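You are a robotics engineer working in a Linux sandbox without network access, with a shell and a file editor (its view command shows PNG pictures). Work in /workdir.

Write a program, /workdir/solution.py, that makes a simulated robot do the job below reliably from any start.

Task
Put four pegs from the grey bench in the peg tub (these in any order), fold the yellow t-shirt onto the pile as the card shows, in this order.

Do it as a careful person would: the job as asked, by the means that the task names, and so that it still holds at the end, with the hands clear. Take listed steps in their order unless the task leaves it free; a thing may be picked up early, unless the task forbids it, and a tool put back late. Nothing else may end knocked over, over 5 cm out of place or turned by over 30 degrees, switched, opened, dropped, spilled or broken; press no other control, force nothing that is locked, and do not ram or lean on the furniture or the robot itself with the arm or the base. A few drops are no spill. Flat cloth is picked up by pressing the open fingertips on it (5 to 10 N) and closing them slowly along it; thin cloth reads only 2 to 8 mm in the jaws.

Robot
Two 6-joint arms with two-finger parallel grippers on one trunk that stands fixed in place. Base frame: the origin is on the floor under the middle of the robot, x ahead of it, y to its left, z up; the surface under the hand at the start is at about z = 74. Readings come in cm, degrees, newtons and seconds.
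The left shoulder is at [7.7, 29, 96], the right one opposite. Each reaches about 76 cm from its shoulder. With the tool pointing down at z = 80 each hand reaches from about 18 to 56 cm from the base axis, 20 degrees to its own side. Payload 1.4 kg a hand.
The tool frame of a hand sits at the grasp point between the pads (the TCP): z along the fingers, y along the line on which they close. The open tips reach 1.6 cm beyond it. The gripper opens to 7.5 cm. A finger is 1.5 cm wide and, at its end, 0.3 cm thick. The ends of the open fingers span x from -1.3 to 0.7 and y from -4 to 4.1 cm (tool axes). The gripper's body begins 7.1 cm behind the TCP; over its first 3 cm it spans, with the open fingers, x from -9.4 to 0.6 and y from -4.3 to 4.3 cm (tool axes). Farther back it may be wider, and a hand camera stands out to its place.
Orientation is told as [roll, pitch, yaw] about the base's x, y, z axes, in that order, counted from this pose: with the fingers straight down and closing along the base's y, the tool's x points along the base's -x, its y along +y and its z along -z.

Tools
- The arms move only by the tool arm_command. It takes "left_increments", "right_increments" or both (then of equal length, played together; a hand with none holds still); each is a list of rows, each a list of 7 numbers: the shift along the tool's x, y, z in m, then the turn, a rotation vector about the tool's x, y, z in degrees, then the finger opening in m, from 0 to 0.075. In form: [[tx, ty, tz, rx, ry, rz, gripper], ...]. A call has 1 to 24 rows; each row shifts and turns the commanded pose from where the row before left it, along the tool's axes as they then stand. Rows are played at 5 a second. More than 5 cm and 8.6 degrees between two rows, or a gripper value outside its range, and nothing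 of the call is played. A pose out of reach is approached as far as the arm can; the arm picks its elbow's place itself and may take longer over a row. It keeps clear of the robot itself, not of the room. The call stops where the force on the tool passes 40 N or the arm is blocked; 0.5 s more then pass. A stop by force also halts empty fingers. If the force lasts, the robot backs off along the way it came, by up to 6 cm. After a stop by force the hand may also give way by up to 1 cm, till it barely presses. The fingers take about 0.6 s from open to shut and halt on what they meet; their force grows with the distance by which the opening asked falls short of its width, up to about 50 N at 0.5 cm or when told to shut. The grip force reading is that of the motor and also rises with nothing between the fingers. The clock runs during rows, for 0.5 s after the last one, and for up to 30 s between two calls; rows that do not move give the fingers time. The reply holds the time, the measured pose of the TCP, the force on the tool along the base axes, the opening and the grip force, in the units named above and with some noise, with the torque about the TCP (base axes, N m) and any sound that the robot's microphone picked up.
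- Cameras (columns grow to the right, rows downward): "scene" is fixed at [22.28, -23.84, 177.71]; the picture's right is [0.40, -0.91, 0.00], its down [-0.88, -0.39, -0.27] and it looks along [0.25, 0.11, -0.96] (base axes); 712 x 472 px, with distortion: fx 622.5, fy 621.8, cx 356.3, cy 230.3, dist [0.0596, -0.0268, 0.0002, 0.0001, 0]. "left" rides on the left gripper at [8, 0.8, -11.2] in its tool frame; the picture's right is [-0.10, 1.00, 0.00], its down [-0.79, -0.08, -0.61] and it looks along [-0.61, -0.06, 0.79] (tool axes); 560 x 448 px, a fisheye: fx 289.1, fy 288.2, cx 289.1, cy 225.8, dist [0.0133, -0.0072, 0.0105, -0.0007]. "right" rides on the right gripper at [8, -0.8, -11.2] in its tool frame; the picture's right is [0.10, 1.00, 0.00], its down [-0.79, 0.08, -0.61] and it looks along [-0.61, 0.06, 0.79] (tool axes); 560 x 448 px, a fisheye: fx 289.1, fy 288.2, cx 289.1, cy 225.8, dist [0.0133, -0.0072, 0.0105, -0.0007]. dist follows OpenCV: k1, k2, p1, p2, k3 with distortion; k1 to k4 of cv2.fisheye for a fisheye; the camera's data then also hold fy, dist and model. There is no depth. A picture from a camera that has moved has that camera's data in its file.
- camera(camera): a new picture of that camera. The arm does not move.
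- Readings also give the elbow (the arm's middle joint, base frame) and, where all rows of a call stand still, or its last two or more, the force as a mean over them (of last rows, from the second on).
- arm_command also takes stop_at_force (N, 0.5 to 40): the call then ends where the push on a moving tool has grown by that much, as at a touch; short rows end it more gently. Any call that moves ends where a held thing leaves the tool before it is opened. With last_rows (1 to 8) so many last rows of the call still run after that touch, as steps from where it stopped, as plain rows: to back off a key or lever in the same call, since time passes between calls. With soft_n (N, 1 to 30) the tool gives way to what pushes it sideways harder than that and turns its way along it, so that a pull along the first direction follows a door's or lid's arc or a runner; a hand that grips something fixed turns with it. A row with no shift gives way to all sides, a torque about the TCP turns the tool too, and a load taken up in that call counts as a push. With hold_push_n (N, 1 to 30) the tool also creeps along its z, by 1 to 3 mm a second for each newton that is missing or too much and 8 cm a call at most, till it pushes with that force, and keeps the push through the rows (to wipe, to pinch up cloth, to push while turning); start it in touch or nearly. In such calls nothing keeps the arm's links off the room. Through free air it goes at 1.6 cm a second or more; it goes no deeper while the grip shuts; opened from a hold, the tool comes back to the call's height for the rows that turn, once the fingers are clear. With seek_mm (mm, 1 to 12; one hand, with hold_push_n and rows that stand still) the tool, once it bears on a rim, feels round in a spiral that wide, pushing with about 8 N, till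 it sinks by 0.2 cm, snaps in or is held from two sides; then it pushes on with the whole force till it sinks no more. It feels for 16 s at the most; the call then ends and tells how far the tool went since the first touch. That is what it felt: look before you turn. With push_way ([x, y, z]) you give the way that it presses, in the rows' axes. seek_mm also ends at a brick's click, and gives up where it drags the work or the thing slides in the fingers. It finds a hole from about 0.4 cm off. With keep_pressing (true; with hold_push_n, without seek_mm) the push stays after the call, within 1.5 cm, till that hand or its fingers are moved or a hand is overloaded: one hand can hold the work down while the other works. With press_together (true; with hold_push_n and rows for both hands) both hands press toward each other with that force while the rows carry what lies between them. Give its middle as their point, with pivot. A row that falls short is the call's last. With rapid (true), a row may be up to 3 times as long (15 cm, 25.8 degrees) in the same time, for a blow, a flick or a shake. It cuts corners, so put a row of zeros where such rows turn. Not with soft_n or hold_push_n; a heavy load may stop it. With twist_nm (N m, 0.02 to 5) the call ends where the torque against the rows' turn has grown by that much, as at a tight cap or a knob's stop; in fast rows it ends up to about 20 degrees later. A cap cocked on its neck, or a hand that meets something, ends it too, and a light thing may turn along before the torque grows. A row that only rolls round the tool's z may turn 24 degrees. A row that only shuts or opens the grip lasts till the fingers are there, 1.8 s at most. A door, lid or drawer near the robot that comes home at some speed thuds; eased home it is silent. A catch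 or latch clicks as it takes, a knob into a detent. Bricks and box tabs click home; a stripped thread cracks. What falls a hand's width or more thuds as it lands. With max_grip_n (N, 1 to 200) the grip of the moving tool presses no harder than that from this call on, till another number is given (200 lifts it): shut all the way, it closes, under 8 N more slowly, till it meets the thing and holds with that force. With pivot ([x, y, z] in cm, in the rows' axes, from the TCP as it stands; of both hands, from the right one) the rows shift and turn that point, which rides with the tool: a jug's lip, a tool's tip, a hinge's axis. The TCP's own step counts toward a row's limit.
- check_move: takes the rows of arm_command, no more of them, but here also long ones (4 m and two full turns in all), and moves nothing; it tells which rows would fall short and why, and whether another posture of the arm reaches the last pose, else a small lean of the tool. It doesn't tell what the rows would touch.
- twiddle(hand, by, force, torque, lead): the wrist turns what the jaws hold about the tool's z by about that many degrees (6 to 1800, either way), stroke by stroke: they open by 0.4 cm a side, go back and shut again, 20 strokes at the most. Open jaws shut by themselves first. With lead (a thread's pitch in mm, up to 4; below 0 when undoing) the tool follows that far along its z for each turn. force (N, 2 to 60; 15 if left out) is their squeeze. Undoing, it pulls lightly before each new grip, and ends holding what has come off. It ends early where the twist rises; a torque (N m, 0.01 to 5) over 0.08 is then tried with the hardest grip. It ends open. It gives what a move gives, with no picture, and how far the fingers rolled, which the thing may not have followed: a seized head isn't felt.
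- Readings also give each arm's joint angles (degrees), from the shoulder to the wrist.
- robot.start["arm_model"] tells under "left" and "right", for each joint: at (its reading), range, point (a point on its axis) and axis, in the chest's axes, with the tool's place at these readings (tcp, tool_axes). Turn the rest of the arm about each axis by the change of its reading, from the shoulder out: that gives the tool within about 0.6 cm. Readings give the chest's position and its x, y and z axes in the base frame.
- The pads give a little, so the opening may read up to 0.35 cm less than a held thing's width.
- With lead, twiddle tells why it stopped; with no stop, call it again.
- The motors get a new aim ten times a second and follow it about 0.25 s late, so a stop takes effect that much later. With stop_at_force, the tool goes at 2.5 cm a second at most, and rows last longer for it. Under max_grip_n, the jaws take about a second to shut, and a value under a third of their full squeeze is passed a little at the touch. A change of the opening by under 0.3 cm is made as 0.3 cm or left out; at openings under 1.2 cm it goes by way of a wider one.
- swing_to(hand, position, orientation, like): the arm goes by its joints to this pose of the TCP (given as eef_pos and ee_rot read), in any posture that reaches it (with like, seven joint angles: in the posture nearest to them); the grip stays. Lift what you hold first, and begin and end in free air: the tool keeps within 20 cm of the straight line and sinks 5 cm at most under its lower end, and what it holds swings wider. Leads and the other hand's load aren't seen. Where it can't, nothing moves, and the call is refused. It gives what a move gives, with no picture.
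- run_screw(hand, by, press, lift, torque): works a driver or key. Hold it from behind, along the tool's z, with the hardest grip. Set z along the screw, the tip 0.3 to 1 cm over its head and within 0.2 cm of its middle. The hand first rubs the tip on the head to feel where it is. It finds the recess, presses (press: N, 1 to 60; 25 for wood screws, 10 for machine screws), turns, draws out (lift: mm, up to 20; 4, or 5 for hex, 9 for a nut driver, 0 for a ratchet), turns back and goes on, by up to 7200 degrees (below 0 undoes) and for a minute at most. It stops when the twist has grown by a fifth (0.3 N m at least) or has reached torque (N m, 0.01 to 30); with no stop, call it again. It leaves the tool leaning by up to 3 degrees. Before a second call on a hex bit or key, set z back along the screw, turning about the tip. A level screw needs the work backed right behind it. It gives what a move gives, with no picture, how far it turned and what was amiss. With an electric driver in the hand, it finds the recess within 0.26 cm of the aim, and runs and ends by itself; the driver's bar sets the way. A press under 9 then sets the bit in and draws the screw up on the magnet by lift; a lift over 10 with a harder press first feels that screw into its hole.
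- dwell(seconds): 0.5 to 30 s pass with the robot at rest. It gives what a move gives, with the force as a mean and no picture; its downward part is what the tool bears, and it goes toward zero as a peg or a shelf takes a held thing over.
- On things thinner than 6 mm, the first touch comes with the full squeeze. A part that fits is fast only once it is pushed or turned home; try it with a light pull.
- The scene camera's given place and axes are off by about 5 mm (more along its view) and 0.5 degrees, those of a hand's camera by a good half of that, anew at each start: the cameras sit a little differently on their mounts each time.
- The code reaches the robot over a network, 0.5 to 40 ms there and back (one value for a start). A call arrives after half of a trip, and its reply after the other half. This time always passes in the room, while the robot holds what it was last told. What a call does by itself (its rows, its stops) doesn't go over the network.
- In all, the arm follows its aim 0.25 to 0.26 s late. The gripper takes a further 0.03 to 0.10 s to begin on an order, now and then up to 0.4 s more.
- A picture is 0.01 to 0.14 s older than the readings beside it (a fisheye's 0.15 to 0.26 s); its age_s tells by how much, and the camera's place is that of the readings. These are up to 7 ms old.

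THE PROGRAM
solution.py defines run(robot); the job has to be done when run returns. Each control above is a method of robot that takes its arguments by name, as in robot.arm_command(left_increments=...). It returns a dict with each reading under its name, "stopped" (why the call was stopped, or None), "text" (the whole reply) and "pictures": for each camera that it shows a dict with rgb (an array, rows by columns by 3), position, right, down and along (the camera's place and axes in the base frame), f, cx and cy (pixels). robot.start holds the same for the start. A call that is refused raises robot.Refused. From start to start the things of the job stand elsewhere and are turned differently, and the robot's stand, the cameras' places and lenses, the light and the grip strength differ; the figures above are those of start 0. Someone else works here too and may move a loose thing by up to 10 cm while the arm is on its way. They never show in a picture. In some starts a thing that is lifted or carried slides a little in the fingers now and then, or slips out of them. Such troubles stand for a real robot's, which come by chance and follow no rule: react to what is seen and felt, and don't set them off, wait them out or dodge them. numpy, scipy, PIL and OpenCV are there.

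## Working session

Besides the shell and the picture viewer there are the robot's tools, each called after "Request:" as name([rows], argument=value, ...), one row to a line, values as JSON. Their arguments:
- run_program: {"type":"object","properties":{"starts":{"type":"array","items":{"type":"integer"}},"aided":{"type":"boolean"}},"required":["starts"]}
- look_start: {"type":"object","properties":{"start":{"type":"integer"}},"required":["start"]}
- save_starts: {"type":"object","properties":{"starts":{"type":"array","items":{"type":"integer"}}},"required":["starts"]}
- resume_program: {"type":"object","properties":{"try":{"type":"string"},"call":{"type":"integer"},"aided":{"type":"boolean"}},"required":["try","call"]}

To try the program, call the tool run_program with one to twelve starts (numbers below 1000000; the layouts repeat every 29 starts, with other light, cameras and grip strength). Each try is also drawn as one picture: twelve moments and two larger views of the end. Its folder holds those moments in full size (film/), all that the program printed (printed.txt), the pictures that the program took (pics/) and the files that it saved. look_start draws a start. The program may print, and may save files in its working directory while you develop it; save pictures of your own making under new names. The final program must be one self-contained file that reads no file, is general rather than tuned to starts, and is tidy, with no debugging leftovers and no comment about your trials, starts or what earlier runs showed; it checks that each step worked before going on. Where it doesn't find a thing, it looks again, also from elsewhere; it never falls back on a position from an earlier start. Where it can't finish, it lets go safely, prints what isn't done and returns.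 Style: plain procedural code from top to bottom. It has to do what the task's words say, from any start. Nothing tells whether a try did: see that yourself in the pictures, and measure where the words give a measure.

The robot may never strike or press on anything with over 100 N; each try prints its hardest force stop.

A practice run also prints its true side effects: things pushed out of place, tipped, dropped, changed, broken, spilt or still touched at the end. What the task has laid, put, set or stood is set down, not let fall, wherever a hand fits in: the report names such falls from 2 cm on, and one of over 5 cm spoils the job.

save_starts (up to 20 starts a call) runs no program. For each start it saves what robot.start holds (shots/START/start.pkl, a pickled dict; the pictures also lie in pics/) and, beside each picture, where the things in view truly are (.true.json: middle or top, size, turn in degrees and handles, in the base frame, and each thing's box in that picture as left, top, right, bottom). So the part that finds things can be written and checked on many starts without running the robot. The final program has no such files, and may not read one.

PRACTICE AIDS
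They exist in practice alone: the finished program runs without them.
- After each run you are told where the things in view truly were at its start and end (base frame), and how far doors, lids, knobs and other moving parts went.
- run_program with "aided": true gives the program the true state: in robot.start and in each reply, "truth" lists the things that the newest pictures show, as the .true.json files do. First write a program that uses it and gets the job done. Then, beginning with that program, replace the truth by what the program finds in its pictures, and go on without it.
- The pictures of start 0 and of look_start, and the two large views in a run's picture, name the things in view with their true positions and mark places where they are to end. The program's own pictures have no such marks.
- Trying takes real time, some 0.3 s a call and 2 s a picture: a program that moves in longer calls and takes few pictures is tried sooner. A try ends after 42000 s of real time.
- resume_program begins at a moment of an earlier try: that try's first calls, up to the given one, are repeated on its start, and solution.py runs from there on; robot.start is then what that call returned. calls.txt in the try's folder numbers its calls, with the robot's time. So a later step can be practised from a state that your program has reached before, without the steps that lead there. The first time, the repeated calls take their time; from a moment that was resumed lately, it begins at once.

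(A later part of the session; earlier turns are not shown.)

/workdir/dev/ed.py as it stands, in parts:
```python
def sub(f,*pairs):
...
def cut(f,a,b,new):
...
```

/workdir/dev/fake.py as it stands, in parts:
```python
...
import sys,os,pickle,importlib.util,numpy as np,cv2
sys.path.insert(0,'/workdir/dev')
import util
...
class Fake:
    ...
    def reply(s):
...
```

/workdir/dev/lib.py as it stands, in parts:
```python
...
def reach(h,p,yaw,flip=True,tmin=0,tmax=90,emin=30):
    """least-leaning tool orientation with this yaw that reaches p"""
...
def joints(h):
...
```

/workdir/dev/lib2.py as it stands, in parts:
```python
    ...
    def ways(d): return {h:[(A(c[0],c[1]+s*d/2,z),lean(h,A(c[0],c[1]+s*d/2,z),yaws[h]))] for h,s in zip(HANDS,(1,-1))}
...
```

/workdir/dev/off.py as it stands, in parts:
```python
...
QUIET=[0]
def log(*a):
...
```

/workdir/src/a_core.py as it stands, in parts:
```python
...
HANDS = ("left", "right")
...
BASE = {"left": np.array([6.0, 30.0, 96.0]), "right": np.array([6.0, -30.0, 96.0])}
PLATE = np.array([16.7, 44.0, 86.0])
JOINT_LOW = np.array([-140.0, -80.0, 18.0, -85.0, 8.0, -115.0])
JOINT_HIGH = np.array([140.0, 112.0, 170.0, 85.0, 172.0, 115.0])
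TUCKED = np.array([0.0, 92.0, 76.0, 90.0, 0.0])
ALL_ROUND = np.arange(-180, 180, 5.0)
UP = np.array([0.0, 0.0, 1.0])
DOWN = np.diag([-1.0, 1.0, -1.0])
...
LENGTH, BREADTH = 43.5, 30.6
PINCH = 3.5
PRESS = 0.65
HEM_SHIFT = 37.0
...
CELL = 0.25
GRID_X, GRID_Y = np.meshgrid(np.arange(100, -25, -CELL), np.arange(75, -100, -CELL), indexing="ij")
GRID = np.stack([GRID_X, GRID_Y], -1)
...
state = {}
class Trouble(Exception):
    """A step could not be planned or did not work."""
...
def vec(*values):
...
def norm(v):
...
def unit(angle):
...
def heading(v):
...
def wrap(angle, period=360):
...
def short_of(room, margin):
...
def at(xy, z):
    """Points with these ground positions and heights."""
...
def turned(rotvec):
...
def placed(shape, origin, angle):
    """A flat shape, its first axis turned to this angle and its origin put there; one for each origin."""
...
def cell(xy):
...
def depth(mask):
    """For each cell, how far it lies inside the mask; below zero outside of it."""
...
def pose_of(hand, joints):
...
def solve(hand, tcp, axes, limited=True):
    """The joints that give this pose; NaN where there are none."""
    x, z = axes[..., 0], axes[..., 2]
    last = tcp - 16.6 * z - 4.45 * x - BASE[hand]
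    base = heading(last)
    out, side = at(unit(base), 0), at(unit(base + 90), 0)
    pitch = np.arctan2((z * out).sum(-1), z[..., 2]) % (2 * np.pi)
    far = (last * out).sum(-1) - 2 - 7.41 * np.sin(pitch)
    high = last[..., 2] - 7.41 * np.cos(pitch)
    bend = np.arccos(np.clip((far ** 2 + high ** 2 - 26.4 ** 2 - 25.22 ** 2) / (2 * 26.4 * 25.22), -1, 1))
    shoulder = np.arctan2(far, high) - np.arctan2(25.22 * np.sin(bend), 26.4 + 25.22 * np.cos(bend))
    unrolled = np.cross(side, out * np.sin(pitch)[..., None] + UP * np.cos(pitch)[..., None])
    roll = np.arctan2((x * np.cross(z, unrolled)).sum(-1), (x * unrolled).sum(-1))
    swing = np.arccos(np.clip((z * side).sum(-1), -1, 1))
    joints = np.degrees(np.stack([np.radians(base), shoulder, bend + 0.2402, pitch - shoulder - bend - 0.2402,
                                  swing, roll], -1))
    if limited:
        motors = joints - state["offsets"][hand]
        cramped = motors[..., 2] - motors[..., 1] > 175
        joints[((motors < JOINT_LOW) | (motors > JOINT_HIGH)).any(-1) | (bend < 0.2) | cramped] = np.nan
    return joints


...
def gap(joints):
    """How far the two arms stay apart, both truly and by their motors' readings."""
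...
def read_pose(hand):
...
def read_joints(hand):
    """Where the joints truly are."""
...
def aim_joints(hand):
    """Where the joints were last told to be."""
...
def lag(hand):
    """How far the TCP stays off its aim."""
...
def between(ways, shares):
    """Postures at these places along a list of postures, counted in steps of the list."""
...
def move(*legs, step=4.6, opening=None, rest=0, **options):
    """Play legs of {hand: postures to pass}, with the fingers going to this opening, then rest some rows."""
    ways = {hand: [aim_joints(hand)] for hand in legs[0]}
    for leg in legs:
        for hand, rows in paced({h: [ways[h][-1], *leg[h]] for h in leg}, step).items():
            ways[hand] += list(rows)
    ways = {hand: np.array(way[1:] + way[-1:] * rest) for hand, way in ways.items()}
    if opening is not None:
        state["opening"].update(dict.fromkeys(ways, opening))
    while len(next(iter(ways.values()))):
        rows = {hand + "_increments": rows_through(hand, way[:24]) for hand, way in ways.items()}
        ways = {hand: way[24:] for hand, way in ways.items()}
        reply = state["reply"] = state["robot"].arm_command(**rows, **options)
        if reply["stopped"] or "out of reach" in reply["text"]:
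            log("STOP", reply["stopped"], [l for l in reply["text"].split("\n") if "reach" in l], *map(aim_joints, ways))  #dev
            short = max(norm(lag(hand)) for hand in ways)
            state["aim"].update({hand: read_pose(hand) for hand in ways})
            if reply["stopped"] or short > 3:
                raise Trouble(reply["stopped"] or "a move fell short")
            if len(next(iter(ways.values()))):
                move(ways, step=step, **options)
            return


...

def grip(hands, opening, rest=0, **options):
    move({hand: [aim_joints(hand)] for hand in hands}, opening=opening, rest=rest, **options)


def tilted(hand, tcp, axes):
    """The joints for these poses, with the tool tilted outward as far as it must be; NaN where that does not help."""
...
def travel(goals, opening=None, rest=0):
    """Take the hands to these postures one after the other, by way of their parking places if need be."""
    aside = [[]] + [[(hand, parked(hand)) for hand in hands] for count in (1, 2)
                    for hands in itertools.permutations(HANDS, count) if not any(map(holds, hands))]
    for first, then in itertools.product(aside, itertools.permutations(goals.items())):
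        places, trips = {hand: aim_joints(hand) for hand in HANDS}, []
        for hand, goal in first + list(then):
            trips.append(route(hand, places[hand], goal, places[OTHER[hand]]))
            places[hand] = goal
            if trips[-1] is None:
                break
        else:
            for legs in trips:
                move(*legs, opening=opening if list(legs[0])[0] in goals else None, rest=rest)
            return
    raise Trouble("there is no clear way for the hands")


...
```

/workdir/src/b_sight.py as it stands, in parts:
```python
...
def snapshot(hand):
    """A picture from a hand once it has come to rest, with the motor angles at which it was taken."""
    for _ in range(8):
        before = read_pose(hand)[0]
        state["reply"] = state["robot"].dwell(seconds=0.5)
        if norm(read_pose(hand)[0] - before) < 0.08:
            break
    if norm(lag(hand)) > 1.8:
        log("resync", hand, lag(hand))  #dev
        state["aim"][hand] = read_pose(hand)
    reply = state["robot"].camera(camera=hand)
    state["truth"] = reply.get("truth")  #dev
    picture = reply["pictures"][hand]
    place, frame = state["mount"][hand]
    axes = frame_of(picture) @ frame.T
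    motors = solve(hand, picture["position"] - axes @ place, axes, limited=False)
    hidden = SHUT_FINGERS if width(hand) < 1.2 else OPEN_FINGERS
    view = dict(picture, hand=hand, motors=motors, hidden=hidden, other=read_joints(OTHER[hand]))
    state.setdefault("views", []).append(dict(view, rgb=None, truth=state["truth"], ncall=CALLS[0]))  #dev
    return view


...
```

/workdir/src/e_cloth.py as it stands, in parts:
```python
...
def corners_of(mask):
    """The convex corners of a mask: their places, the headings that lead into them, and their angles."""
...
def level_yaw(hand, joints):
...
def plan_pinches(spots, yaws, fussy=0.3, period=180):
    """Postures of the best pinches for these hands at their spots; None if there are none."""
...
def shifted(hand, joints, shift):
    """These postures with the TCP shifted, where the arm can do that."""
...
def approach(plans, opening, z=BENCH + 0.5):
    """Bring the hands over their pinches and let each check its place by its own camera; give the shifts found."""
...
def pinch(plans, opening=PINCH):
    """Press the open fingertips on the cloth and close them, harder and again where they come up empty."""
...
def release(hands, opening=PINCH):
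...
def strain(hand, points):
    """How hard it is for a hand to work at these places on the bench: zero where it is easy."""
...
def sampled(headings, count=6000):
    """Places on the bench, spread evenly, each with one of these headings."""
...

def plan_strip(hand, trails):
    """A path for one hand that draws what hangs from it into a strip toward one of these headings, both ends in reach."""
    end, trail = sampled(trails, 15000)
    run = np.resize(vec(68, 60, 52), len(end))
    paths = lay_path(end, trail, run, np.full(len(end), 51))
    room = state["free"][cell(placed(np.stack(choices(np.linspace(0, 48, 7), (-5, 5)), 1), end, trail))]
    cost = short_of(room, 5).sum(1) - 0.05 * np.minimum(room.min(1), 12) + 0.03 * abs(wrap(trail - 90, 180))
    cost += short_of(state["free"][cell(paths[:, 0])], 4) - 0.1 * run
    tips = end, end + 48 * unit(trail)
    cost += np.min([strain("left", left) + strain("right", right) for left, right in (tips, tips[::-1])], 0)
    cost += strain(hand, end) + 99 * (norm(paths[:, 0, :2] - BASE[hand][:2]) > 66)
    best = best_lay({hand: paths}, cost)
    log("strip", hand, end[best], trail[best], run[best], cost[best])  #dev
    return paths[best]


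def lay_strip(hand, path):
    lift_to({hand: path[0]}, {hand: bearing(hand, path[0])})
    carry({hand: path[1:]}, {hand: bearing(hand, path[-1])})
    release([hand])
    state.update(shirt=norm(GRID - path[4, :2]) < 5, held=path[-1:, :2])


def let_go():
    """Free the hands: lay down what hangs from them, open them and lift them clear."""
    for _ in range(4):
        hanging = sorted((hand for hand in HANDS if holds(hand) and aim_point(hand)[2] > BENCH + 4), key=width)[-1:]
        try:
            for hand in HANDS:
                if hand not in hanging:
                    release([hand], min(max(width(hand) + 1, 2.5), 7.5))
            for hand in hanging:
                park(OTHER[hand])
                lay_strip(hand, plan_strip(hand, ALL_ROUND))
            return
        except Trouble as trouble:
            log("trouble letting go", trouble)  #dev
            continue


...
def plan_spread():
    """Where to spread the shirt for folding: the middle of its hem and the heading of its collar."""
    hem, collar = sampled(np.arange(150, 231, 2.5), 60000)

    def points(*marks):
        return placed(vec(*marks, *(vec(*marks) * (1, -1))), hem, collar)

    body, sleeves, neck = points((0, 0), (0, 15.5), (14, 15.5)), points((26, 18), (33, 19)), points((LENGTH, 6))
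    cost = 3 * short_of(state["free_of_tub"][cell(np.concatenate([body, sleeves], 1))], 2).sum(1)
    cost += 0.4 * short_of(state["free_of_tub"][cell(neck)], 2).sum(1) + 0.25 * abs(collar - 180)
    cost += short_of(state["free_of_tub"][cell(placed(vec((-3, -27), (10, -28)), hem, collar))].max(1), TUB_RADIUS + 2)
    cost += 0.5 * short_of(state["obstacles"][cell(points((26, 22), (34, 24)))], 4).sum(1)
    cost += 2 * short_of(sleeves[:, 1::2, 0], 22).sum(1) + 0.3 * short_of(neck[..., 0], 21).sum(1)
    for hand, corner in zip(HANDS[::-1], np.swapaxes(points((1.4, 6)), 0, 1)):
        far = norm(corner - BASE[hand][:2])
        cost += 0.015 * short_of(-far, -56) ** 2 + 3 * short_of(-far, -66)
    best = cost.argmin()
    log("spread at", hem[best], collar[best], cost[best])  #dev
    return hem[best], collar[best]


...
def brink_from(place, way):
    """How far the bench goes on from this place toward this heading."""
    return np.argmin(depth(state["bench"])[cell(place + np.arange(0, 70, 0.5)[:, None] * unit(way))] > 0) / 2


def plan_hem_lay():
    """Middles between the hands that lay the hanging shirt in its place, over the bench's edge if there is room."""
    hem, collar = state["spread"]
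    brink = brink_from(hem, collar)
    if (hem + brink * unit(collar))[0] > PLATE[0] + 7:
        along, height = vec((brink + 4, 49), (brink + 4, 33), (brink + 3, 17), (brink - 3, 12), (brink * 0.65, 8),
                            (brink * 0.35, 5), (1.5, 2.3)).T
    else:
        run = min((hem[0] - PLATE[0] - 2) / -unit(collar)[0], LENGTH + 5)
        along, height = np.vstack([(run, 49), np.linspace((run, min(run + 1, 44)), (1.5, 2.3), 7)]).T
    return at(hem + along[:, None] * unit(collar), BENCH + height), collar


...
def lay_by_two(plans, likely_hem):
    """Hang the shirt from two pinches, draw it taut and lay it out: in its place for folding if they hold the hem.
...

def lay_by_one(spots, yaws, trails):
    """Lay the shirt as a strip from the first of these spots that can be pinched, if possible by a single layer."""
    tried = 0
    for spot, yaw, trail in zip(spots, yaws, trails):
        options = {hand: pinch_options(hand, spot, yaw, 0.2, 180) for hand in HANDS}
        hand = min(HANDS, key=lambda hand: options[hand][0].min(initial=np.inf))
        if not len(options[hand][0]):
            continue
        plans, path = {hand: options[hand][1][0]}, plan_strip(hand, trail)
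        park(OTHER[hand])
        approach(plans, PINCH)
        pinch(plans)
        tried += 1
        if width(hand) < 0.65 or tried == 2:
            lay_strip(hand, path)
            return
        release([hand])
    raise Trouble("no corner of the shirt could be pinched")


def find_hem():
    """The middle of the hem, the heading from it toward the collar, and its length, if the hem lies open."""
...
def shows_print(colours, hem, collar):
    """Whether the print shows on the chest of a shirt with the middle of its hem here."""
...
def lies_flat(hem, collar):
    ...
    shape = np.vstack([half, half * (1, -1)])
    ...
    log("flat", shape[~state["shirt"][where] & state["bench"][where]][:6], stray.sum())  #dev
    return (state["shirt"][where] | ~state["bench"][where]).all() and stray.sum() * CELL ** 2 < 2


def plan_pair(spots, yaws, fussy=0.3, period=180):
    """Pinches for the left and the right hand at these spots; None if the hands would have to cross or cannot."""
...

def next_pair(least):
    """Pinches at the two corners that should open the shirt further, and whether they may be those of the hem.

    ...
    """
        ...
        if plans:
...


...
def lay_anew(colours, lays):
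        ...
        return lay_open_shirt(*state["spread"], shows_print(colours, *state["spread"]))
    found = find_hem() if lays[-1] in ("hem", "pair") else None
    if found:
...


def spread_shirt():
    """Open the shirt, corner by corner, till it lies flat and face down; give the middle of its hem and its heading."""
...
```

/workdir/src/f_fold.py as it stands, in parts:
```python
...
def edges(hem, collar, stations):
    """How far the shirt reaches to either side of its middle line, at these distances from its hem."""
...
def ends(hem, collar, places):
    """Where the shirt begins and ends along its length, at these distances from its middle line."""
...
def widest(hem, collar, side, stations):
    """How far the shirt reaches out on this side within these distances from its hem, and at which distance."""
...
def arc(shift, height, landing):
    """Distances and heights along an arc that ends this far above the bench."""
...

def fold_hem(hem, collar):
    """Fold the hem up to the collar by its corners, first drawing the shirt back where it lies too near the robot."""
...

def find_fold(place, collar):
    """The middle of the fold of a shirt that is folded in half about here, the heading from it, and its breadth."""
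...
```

```bash
cd /workdir; cat > dev/hm.py <<'E'
"""candidate hem pairs after pair lays, with truth"""
from off import *
QUIET[0]=1
rows=[]
for d in sorted(glob.glob('runs/034_start*')):
    st=d.split('start')[1]; lay=None; npair=0
    for l in open(d+'/log.txt').read().split('checkpoint pegs')[-1].split('\n'):
        m=re.match(r'(\d+):\d+/(\d+) (.*)',l)
        if not m: continue
        s=m[3].split()
        if s[:2]==['lay','two']: lay=float(s[2]),np.array(eval(s[3])),float(s[4])
        elif s[0]=='taut': 
            taut=float(s[1]); pair=s[2]=='False'; npair=npair+1 if pair else 0
        elif s[0]=='strip': npair=0
        elif s[0]=='seen' and npair:
            n=int(s[1]); im,mask,t,call=pickle.loads(zlib.decompress(open(f'{d}/top{n:02d}.pkl','rb').read())); state['shirt']=mask
            C=np.array(t['own_corners']+[t['neck']])[:,:2]
            P,inw,ang=corners_of(mask); tr=(P-lay[1])@unit(lay[2]); ins=depth(mask); found=find_hem()
            out=f'{st}/{n} p{npair} taut{taut:.0f} a{mask.sum()*CELL**2:.0f} found={found is not None} trueAB tr{((C[:2]-lay[1])@unit(lay[2])).round()} sp{norm(C[0]-C[1]):.0f} in{ins[cell(C[:2])].round()}'
            for i,j in itertools.combinations(range(len(P)),2):
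                sp=norm(P[i]-P[j])
                if min(tr[i],tr[j])>13 and 17<sp<35:
                    e=ins[cell(np.linspace(P[i],P[j],15))]
                    out+=f" || {'+'.join('ABbaN'[norm(C-p).argmin()]+str(int(norm(C-p).min())) for p in P[[i,j]])} sp{sp:.0f} tr{tr[i]:.0f},{tr[j]:.0f} ang{ang[i]:.0f},{ang[j]:.0f} e{e.min():.1f},{e.max():.1f}"
            if found is None: print(out)
E
python3 dev/hm.py
```

```text
145/6 p1 taut44 a789 found=False trueAB tr[-2.  8.] sp23 in[-2.  8.] || a1+N6 sp22 tr26,19 ang113,139 e0.1,0.9 || a6+N6 sp23 tr19,19 ang132,139 e0.1,5.6
145/7 p2 taut38 a543 found=False trueAB tr[23. 14.] sp22 in[0. 2.] || A0+B3 sp25 tr23,15 ang91,114 e0.1,0.8
145/8 p3 taut38 a151 found=False trueAB tr[-1. 11.] sp27 in[-1. -1.]
145/13 p1 taut41 a848 found=False trueAB tr[-4. 12.] sp26 in[-2.  7.] || N5+a7 sp31 tr13,20 ang136,127 e0.1,7.8 || N5+a0 sp32 tr13,28 ang136,104 e0.1,3.7
145/14 p2 taut37 a578 found=False trueAB tr[23. 16.] sp19 in[-1.  2.] || B5+A1 sp23 tr17,23 ang110,79 e-0.2,0.4
145/15 p3 taut37 a346 found=False trueAB tr[-1. 13.] sp27 in[-1. -0.]
150/6 p1 taut50 a949 found=False trueAB tr[13.  5.] sp21 in[ 8. -0.] || N5+b9 sp23 tr24,20 ang138,135 e0.2,6.1 || N5+b2 sp23 tr24,28 ang138,94 e0.1,0.9
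150/7 p2 taut45 a910 found=False trueAB tr[26. 28.] sp26 in[-1.  1.] || A1+B1 sp27 tr25,29 ang115,124 e0.1,2.0
150/15 p1 taut45 a632 found=False trueAB tr[ 2. 13.] sp25 in[-0.  6.] || N5+a1 sp22 tr14,22 ang139,107 e0.1,0.9
150/16 p2 taut36 a741 found=False trueAB tr[28. 19.] sp26 in[-1.  2.] || B1+A1 sp27 tr20,27 ang132,90 e0.1,2.3
150/17 p3 taut45 a402 found=False trueAB tr[-1. 17.] sp28 in[ 0. -1.]
150/18 p4 taut34 a650 found=False trueAB tr[27.  4.] sp23 in[-1.  3.] || a0+A1 sp19 tr22,26 ang112,108 e-1.8,0.4 || a5+A1 sp24 tr20,26 ang123,108 e-0.9,0.7
152/4 p1 taut51 a858 found=False trueAB tr[ 2. 15.] sp28 in[-1.  7.]
152/8 p1 taut45 a751 found=False trueAB tr[13. -1.] sp20 in[2. 2.]
152/9 p2 taut39 a860 found=False trueAB tr[23. 25.] sp26 in[-0.  2.] || A1+B2 sp26 tr24,27 ang112,136 e0.1,0.9
155/4 p1 taut48 a848 found=False trueAB tr[-2. 14.] sp27 in[-1.  6.]
155/8 p1 taut40 a439 found=False trueAB tr[ 0. 10.] sp24 in[0. 6.]
155/9 p2 taut31 a1038 found=False trueAB tr[-1. 13.] sp15 in[0. 1.] || b8+B1 sp28 tr31,14 ang126,118 e-0.9,0.6 || b8+N5 sp24 tr31,15 ang126,136 e0.1,6.4 || N5+b2 sp19 tr15,31 ang136,136 e-0.1,1.6
155/10 p3 taut42 a469 found=False trueAB tr[-3. 18.] sp26 in[1. 0.]
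155/11 p4 taut34 a583 found=False trueAB tr[24.  1.] sp25 in[0. 0.] || A0+a2 sp20 tr24,17 ang108,83 e-3.0,0.2
155/12 p5 taut39 a303 found=False trueAB tr[-1.  2.] sp12 in[0. 3.]
155/15 p1 taut41 a640 found=False trueAB tr[7. 1.] sp7 in[3. 3.]
156/4 p1 taut50 a953 found=False trueAB tr[17.  0.] sp25 in[ 6. -0.] || b1+N5 sp31 tr29,18 ang113,137 e0.1,2.8 || b1+N3 sp22 tr29,24 ang113,140 e-0.1,1.1 || A9+N5 sp30 tr20,18 ang126,137 e0.1,8.0 || A9+N3 sp24 tr20,24 ang126,140 e0.1,6.4
156/8 p1 taut43 a576 found=False trueAB tr[ 0. 16.] sp28 in[-0.  6.] || B7+N5 sp22 tr17,15 ang122,125 e0.1,6.2 || N5+a1 sp21 tr15,25 ang125,103 e0.1,1.3
156/17 p1 taut48 a704 found=False trueAB tr[ 1. -1.] sp14 in[2. 1.]
157/4 p1 taut47 a807 found=False trueAB tr[-2. 14.] sp29 in[-2.  7.] || N4+B8 sp23 tr19,15 ang135,132 e0.1,6.7 || N4+a0 sp22 tr19,24 ang135,106 e-0.1,1.1
157/8 p1 taut45 a1000 found=False trueAB tr[ 9. -1.] sp20 in[ 8. -1.]
157/18 p1 taut48 a486 found=False trueAB tr[14. -3.] sp24 in[0. 0.]
157/19 p2 taut35 a1150 found=False trueAB tr[-0. 22.] sp23 in[ 2. -1.]
157/20 p3 taut44 a615 found=False trueAB tr[-2. 18.] sp23 in[0. 0.]
159/4 p1 taut44 a676 found=False trueAB tr[ 2. 19.] sp28 in[-1. -0.] || N2+a1 sp22 tr16,20 ang118,114 e-0.4,0.9
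159/8 p1 taut45 a628 found=False trueAB tr[8. 1.] sp21 in[ 8. -1.] || N4+b10 sp20 tr16,17 ang136,119 e0.1,5.7 || N4+b2 sp21 tr16,25 ang136,99 e0.1,1.5
164/3 p1 taut49 a708 found=False trueAB tr[16. -5.] sp24 in[ 1. -1.]
164/4 p2 taut34 a1134 found=False trueAB tr[-5. 17.] sp22 in[-1. -1.] || b7+B3 sp24 tr28,20 ang117,119 e-2.9,0.4 || B3+b0 sp32 tr20,33 ang119,110 e-4.1,0.1
164/5 p3 taut51 a689 found=False trueAB tr[-4. 11.] sp23 in[-1.  6.]
164/15 p1 taut44 a565 found=False trueAB tr[-3. 17.] sp24 in[-1.  0.]
164/17 p3 taut42 a409 found=False trueAB tr[-1.  6.] sp15 in[-1.  2.]
164/18 p4 taut30 a819 found=False trueAB tr[-3. 14.] sp21 in[-1.  8.] || b1+B9 sp18 tr32,16 ang107,117 e-2.2,0.6 || b1+N4 sp22 tr32,22 ang107,135 e0.2,2.5 || b6+N4 sp22 tr24,22 ang117,135 e0.1,7.0 || B9+N4 sp26 tr16,22 ang117,135 e0.1,9.1
165/4 p1 taut45 a714 found=False trueAB tr[17.  2.] sp21 in[ 4. -0.]
165/8 p1 taut44 a863 found=False trueAB tr[13.  5.] sp16 in[ 4. -1.] || N4+A7 sp23 tr23,19 ang135,130 e0.1,5.9 || N4+b1 sp21 tr23,27 ang135,112 e-0.1,0.9 || N5+A7 sp30 tr16,19 ang136,130 e0.1,7.9 || N5+b1 sp30 tr16,27 ang136,112 e0.1,3.5
165/9 p2 taut40 a799 found=False trueAB tr[23. 22.] sp30 in[-1. -0.] || A1+B2 sp27 tr23,25 ang101,121 e0.1,3.9
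165/11 p1 taut43 a753 found=False trueAB tr[-1. 20.] sp28 in[-0. -0.] || b1+B3 sp30 tr19,21 ang113,107 e-3.6,0.1 || b9+B3 sp22 tr18,21 ang126,107 e-2.6,0.1
165/12 p2 taut46 a750 found=False trueAB tr[ 0. 13.] sp27 in[-0.  9.] || a0+N5 sp21 tr23,20 ang109,132 e0.1,1.1 || a9+N5 sp22 tr14,20 ang119,132 e0.2,6.2
165/13 p3 taut45 a849 found=False trueAB tr[28. 19.] sp31 in[-2. -0.] || A2+B2 sp28 tr27,22 ang101,99 e-0.2,1.9
165/14 p4 taut47 a638 found=False trueAB tr[ 1. 10.] sp28 in[-1.  7.]
165/15 p5 taut45 a619 found=False trueAB tr[24. 13.] sp30 in[-1. -0.] || A1+B2 sp28 tr22,15 ang104,113 e0.1,2.6
169/5 p1 taut43 a742 found=False trueAB tr[ 6. 16.] sp18 in[-0.  3.] || a1+N4 sp23 tr24,15 ang105,139 e-0.4,1.1
169/6 p2 taut36 a534 found=False trueAB tr[18.  6.] sp12 in[2. 4.]
169/7 p3 taut39 a384 found=False trueAB tr[8. 5.] sp12 in[0. 6.]
169/8 p4 taut30 a574 found=False trueAB tr[1. 2.] sp9 in[4. 6.] || b2+N1 sp18 tr27,19 ang97,112 e0.1,2.0
169/12 p1 taut44 a830 found=False trueAB tr[ 0. 13.] sp25 in[0. 9.]
173/4 p1 taut39 a443 found=False trueAB tr[7. 8.] sp2 in[-0.  1.]
173/5 p2 taut35 a610 found=False trueAB tr[ 8. 10.] sp12 in[-1.  7.]
173/6 p3 taut37 a948 found=False trueAB tr[ 5. 16.] sp12 in[ 1. -1.]
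173/10 p1 taut47 a803 found=False trueAB tr[-2. 10.] sp26 in[-0.  7.]
```

```bash
cd /workdir; cat dev/ed.py; cp -r src tmp/src_034
cat > tmp/e1.py <<'E'
import sys; sys.path.insert(0,'/workdir/dev')
from ed import *
sub('a_core',
("""        motors = joints - state["offsets"][hand]
        cramped = motors[..., 2] - motors[..., 1] > 175
        joints[((motors < JOINT_LOW) | (motors > JOINT_HIGH)).any(-1) | (bend < 0.2) | cramped] = np.nan
""","""        motors = joints - state["offsets"][hand]
        beyond = (np.minimum(motors, joints) < JOINT_LOW) | (np.maximum(motors, joints) > JOINT_HIGH)
        joints[beyond.any(-1) | (bend < 0.2) | (motors[..., 2] - motors[..., 1] > 175)] = np.nan
"""),
("JOINT_HIGH = np.array([140.0, 112.0, 170.0, 85.0,","JOINT_HIGH = np.array([140.0, 112.0, 170.0, 84.0,"),
("""            short = max(norm(lag(hand)) for hand in ways)
            state["aim"].update({hand: read_pose(hand) for hand in ways})
            if reply["stopped"] or short > 3:
                raise Trouble(reply["stopped"] or "a move fell short")
            if len(next(iter(ways.values()))):
                move(ways, step=step, **options)
            return
""","""            state["adrift"] |= set(ways)
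            if reply["stopped"] or max(norm(lag(hand)) for hand in ways) > 3.5:
                state["aim"].update({hand: read_pose(hand) for hand in ways})
                raise Trouble(reply["stopped"] or "a move fell short")
"""),
("def grip(hands,","""def anchor(hand):
    \"\"\"Tell a hand its aim outright, as rows that fall short leave the robot with another aim than the program's.\"\"\"
    tcp, axes = state["aim"][hand]
    angles = Rotation.from_matrix(axes @ DOWN).as_euler("xyz", degrees=True)
    try:
        state["reply"] = state["robot"].swing_to(hand=hand, position=tcp.tolist(), orientation=angles.tolist(),
                                                 like=list(state["reply"][hand + "_joint angles"]))
        state["adrift"].discard(hand)
    except state["robot"].Refused:
        state["aim"][hand] = read_pose(hand)
    log("anchor", hand, hand in state["adrift"], lag(hand))  #dev


def grip(hands,"""),
("""    aside = [[]] + [[(hand,""","""    for hand in sorted(state["adrift"]):
        anchor(hand)
    aside = [[]] + [[(hand,"""),
)
sub('b_sight',
("""        log("resync", hand, lag(hand))  #dev
        state["aim"][hand] = read_pose(hand)
""","""        log("lagging", hand, lag(hand), aim_joints(hand), read_joints(hand))  #dev
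        state["adrift"].add(hand)
""")) if 'resync' in open('/workdir/src/b_sight.py').read() else None
E
python3 tmp/e1.py; grep -n "resync\|misses=" src/*.py
```

```text
def sub(f,*pairs):
    if isinstance(pairs[0],str): pairs=[pairs]
    f='/workdir/'+f; s=open(f).read()
    for a,b in pairs:
        assert s.count(a)==1,(f,a,s.count(a)); s=s.replace(a,b)
    open(f,'w').write(s)
def cut(f,a,b,new):
    f='/workdir/'+f; s=open(f).read(); i=s.index(a); j=s.index(b,i+1) if b else len(s); open(f,'w').write(s[:i]+new+s[j:])
src/a_core.py:437:    state.update(robot=robot, reply=robot.start, offsets={}, skew={}, tint={}, mount={}, misses=dict.fromkeys(HANDS, 0))
src/b_sight.py:15:        log("resync", hand, lag(hand))  #devTraceback (most recent call last):
  File "/workdir/tmp/e1.py", line 3, in <module>
    sub('a_core',
    ~~~^^^^^^^^^^
    ("""        motors = joints - state["offsets"][hand]
    ^^^^^^^^^^^^^^^^^^^^^^^^^^^^^^^^^^^^^^^^^^^^^^^^^^^^
    ...<35 lines>...
        aside = [[]] + [[(hand,"""),
        ^^^^^^^^^^^^^^^^^^^^^^^^^^^^
    )
    ^
  File "/workdir/dev/ed.py", line 3, in sub
    f='/workdir/'+f; s=open(f).read()
                       ~~~~^^^
FileNotFoundError: [Errno 2] No such file or directory: '/workdir/a_core'
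```

```bash
cd /workdir; sed -i "s#sub('a_core',#sub('src/a_core.py',#; s#sub('b_sight',#sub('src/b_sight.py',#" tmp/e1.py; python3 tmp/e1.py
cat > tmp/e2.py <<'E'
import sys; sys.path.insert(0,'/workdir/dev')
from ed import *
sub('src/a_core.py',
("""    state.update(robot=robot, reply=robot.start, offsets={}, skew={}, tint={}, mount={}, misses=dict.fromkeys(HANDS, 0))
""","""    state.update(robot=robot, reply=robot.start, offsets={}, skew={}, tint={}, mount={}, adrift=set())
    state["misses"] = dict.fromkeys(HANDS, 0)
"""))
sub('src/e_cloth.py',
('''def plan_strip(hand, trails):
    """A path for one hand that draws what hangs from it into a strip toward one of these headings, both ends in reach."""
    end, trail = sampled(trails, 15000)
''','''def plan_strip(hand, way):
    """A path for one hand that draws what hangs from it into a strip trailing about this way, both ends in reach."""
    end, trail = sampled(ALL_ROUND, 30000)
    off = abs(wrap(trail - way))
'''),
("+ 0.03 * abs(wrap(trail - 90, 180))\n","+ 0.03 * off + 0.15 * short_of(-off, -40)\n"),
("lay_strip(hand, plan_strip(hand, ALL_ROUND))","lay_strip(hand, plan_strip(hand, 90 if hand == \"left\" else -90))"),
("""    body, sleeves, neck = points((0, 0), (0, 15.5), (14, 15.5)), points((26, 18), (33, 19)), points((LENGTH, 6))
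""","""    body, sleeves, neck = points((0, 0), (0, 8), (0, 15.5), (14, 15.5)), points((26, 18), (32, 19)), points((LENGTH, 6))
"""),
("""    for hand, corner in zip(HANDS[::-1], np.swapaxes(points((1.4, 6)), 0, 1)):
        far = norm(corner - BASE[hand][:2])
        cost += 0.015 * short_of(-far, -56) ** 2 + 3 * short_of(-far, -66)
""","""    cost += 1.5 * short_of(points((31, 0))[:, 0, 1], -5)
    for hand, corner in zip(HANDS[::-1], np.swapaxes(points((1.4, 6)), 0, 1)):
        far = norm(corner - BASE[hand][:2])
        cost += 0.015 * short_of(-far, -56) ** 2 + 2 * short_of(-far, -63.5) + 6 * short_of(-far, -65)
"""),
("""    return np.argmin(depth(state["bench"])[cell(place + np.arange(0, 70, 0.5)[:, None] * unit(way))] > 0) / 2
""","""    steps = np.arange(15, 70, 0.5)
    return steps[state["bench"][cell(place + steps[:, None] * unit(way))].argmin()]
"""),
("(brink * 0.35, 5), (1.5, 2.3)).T","(brink * 0.35, 5), (2.7, 2.3)).T"),
("np.linspace((run, min(run + 1, 44)), (1.5, 2.3), 7)","np.linspace((run, min(run + 1, 44)), (2, 2.3), 7)"),
('''def lay_by_one(spots, yaws, trails):''','''def lay_by_one(spots, yaws, ways):'''),
("for spot, yaw, trail in zip(spots, yaws, trails):","for spot, yaw, way in zip(spots, yaws, ways):"),
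("plan_strip(hand, trail)\n","plan_strip(hand, way)\n"),
("""    return (state["shirt"][where] | ~state["bench"][where]).all() and""","""    return (state["shirt"][where] | ~state["bench"][where] | (GRID_X[where] < PLATE[0] + 5)).all() and"""),
)
cut('src/e_cloth.py','def next_pair(least):','def spread_shirt():','''def pair_at(corners, pairs):
    """Pinches at the first of these pairs of corners that the hands can take; None if there is none."""
    places, inward, _ = corners
    for pair in pairs[:6]:
        order = sorted(pair, key=lambda k: -places[k, 1])
        plans = plan_pair(places[order] + 2.3 * unit(inward[order]), inward[order])
        if plans:
            log("pair", places[order])  #dev
            return plans


def pairs_to_take(places, least):
    """Pairs of these corners, the best first: those that may be the hem's, and those that open the shirt further.

    The hem is a straight edge that trailed in the last lay. The ends of a strip must be this far apart.
    """
    held, inside, hems, others = state["held"], depth(state["shirt"]), {}, {}
    trailing = abs((places - held[0]) @ unit(heading(held[-1] - held[0]) + 90))
    for new, old in itertools.permutations(range(len(places)), 2):
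        span, off = norm(places[new] - places[old]), norm(held - places[old]).min()
        edge = inside[cell(np.linspace(places[new], places[old], 15))]
        if len(held) == 1 and span > least:
            others[new, old] = span
        elif len(held) == 2 and trailing[new] > 12 and off < 8 and span > 20:
            others[new, old] = trailing[new] - 0.3 * off + 0.3 * span
        elif len(held) == 2 and trailing[new] > trailing[old] > 13 and 22.5 < span < 34 and abs(edge - 1.8).max() < 2.4:
            hems[new, old] = trailing[new] + trailing[old]
    return [sorted(pairs, key=pairs.get, reverse=True) for pairs in (hems, others)]


def lay_by_a_corner(lays):
    """Lay the shirt from the corner that trailed last time, or else from a sharp and near one.

    Strips go to and fro, so that each end keeps to its own side.
    """
    places, inward, angles = corners_of(state["shirt"])
    cost = angles + norm(places) + 5 * np.minimum(strain("left", places), strain("right", places))
    if len(state["held"]):
        cost -= 5 * norm(places[:, None] - state["held"]).min(1)
    elif len(lays) > 1:
        cost += 40 * np.random.default_rng(len(lays)).random(len(cost))
    order = np.argsort(cost)
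    way = 90 if lays[-1] in ("strip", "turn") and state["way"] < 0 else -90
    lay_by_one(places[order] + 2.3 * unit(inward[order]), inward[order], itertools.repeat(way))
    return "strip"


def lay_open_shirt(hem, collar, face_up):
    """Lay an open shirt anew, each hand taking a corner of the side that is its own once the shirt lies face down.

    Where the hands would have to cross for that, one corner is first taken to its own side, and the rest trails.
    """
    sides = vec(1, -1) if face_up else vec(-1, 1)
    inner = GRID[depth(state["shirt"]) > 1.6]
    corners = [inner[(inner @ unit(collar + 135 * side)).argmax()] for side in sides]
    sleeves = [hem + station * unit(collar) + (outer - 2) * unit(collar + 90 * side)
               for side in sides for outer, station in [widest(hem, collar, side, np.arange(22, 38.0))]]
    spots, yaws = np.array(corners + sleeves), collar - np.r_[45 * sides, 90 * sides]
    for pair in ([2, 3], [0, 3], [2, 1]):
        plans = plan_pair(spots[pair], yaws[pair])
        if plans:
            log("known pair", pair, spots[pair])  #dev
            return lay_by_two(plans, False)
    lay_by_one(spots, yaws, (-90, 90, -90, 90))
    return "turn"


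def lay_anew(colours, lays):
    """Lay the shirt in the way that suits how it lies after these kinds of lay; give the kind of this one."""
    area = state["shirt"].sum() * CELL ** 2
    if lays[-1] == "hem" and area > 950:
        return lay_open_shirt(*state["spread"], shows_print(colours, *state["spread"]))
    found = find_hem() if lays[-1] in ("hem", "pair", "sleeves") else None
    if found:
        hem, collar, span = found
        face_up = shows_print(colours, hem, collar)
        spots = placed(vec((1, 1.9 - span / 2), (1, span / 2 - 1.9)), hem, collar)
        plans = None if face_up else plan_pair(spots, [collar - 180] * 2, 1, 360)
        log("face up", face_up, collar, bool(plans))  #dev
        if plans:
            return lay_by_two(plans, True)
        if face_up or area > 950:
            return lay_open_shirt(hem, collar, face_up)
    if len(state["held"]):
        corners = corners_of(state["shirt"])
        sure = lays[-1] == "turn" or lays[-3:] == ["strip"] * 3
        hems, others = pairs_to_take(corners[0], 34 if sure else 40 if lays[-2:] == ["strip"] * 2 else 44)
        plans = pair_at(corners, hems) if lays[-1] == "pair" and lays[-2] in ("pair", "hem") else None
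        if plans:
            return lay_by_two(plans, True)
        plans = pair_at(corners, others) if lays[-4:] != ["pair"] * 4 and (area > 400 or sure) else None
        if plans:
            return lay_by_two(plans, False)
    return lay_by_a_corner(lays)


''')
sub('src/e_cloth.py',
('("hem", "pair", "sleeves")','("hem", "pair")'),
("""    state.update(shirt=norm(GRID - path[4, :2]) < 5, held=path[-1:, :2])""","""    state.update(shirt=norm(GRID - path[4, :2]) < 5, held=path[-1:, :2], way=path[0, 1] - path[-1, 1])"""))
cut('src/f_fold.py','def fold_hem(hem, collar):','def find_fold(','''def plan_hem_fold(spots, collar, shift, draw):
    """Pinches at these spots, and the postures that lift them to draw the shirt back, then roll them over."""
    along = arc(shift, 0, 0)[0]
    height = np.interp(along, (0, 2.5, 8, shift - 7, shift - 2.5, shift), (0, 4, 6.5, 7, 5, 1.5))
    along = short_of(draw, along)
    path = at(along[:, None] * unit(collar), np.maximum(height, 2.2 * draw * (1 - along / 24)))
    plans = plan_pinches(dict(zip(HANDS, spots)), dict(zip(HANDS, (collar + 135, collar - 135))), fussy=1)
    yaws = plans and {hand: level_yaw(hand, plans[hand][1]) + spin for hand, spin in zip(HANDS, (-70, 70))}
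    landings = plans and plan_pinches(dict(zip(HANDS, spots + path[-1, :2])), yaws, 1.5, 360)
    log("hem fold", spots, shift, draw, bool(plans), bool(landings))  #dev
    shares = np.linspace(0, 1, len(path) + 1)[1:, None]
    for splay in (0, 6, 12, 18, 24) if landings else ():
        ways = {}
        for hand, side in zip(HANDS, (-1, 1)):
            both = np.array([plans[hand][1], landings[hand][1]])
            first, last = pose_of(hand, both)[0]
            points = first + path + (last - first - at(path[-1, :2], 0)) * shares + PRESS * UP
            apart = turned(at(-side * unit(collar), 0) * splay * np.sin(np.pi * shares).clip(0, 0.6) / 0.6)
            ways[hand] = tilted(hand, points, apart @ pose_of(hand, between(both, shares[:, 0]))[1])
        if gap(ways).min() > 2.2:
            return plans, ways


def fold_hem(hem, collar):
    """Fold the hem up to the collar by its corners, first drawing the shirt back where it lies too near the robot."""
    sides = edges(hem, collar, np.arange(1.5, 4)).mean(1)
    sides = sides.mean() + max(np.ptp(sides) / 2 - 1.2, 5.5) * vec(-1, 1)
    corners = placed(np.stack([ends(hem, collar, sides)[0].clip(-1.5, 2) + 1.4, sides], 1), hem, collar)
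    too_near = 24.5 - (corners + HEM_SHIFT * unit(collar))[:, 0].min()
    draw = np.clip(max(too_near, LENGTH - 4 - brink_from(hem, collar)), 0, 9)
    for inset, more in itertools.product(range(5), (0, 2)):
        planned = plan_hem_fold(corners + inset * unit(collar), collar, HEM_SHIFT - 2 * inset, draw + more)
        if planned:
            break
    else:
        raise Trouble("the hem fold is out of reach")
    plans, ways = planned
    found = approach(plans, PINCH)
    pinch(plans)
    move({hand: shifted(hand, ways[hand], found[hand]) for hand in HANDS}, step=3, rest=1)
    release(HANDS)
    state["shirt"] = norm(GRID - hem - (32 - draw) * unit(collar)) < 5


''')
E
python3 tmp/e2.py; python3 dev/m35.py 4 0 5 7 10 21 3 9 28 18 20 26
```

```text
4 [ 64. -10.] 225.0 23.0 [  7.5 -67.9 -46.6  21.6  17.9] [ 61. -27.] [58.  1.]
0 [65.75 -0.75] 180.0 39.0 [ 62.6 -69.6 -17.4  20.4  17.3] [61.  8.] [66. 28.]
5 [65.75 -0.25] 180.0 35.0 [ 48.  -59.5 -14.7  21.7  18.2] [67.  2.] [66. 28.]
7 [59.25 11.25] 152.5 49.0 [ 32.9 -40.8   0.   21.   17.7] [44. 29.] [65. 42.]
10 [56.25  2.25] 180.0 39.5 [ 51.3 -55.6 -14.5  20.9  17.6] [39. 18.] [66. 33.]
21 [63.5  -5.75] 177.5 42.5 [ 40.9 -76.2 -29.1  21.6  18. ] [45.  2.] [64. 16.]
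3 [59.25 -0.25] 187.5 38.5 [ 46.  -50.  -22.5  21.   17.6] [59. 29.] [59. 29.]
9 [64.25 -0.25] 162.5 44.5 [ 41.1 -59.4  -3.8  21.1  17.6] [ 34. -13.] [66. 26.]
28 [66.  1.] 177.5 35.5 [ 47.  -29.9  -4.1  21.3  17.9] [55. 43.] [55. 43.]
18 [66.25  0.75] 177.5 34.5 [ 51.2 -54.6  -3.8  20.8  17.3] [60. 19.] [59. 42.]
20 [66.    1.25] 180.0 36.0 [ 52.6 -44.6  18.7  20.7  17.3] [56.  4.] [54. 43.]
26 [64.75 -2.  ] 180.0 34.5 [ 51.6 -57.7  -7.7  20.8  17.4] [60.  8.] [64. 38.]
```

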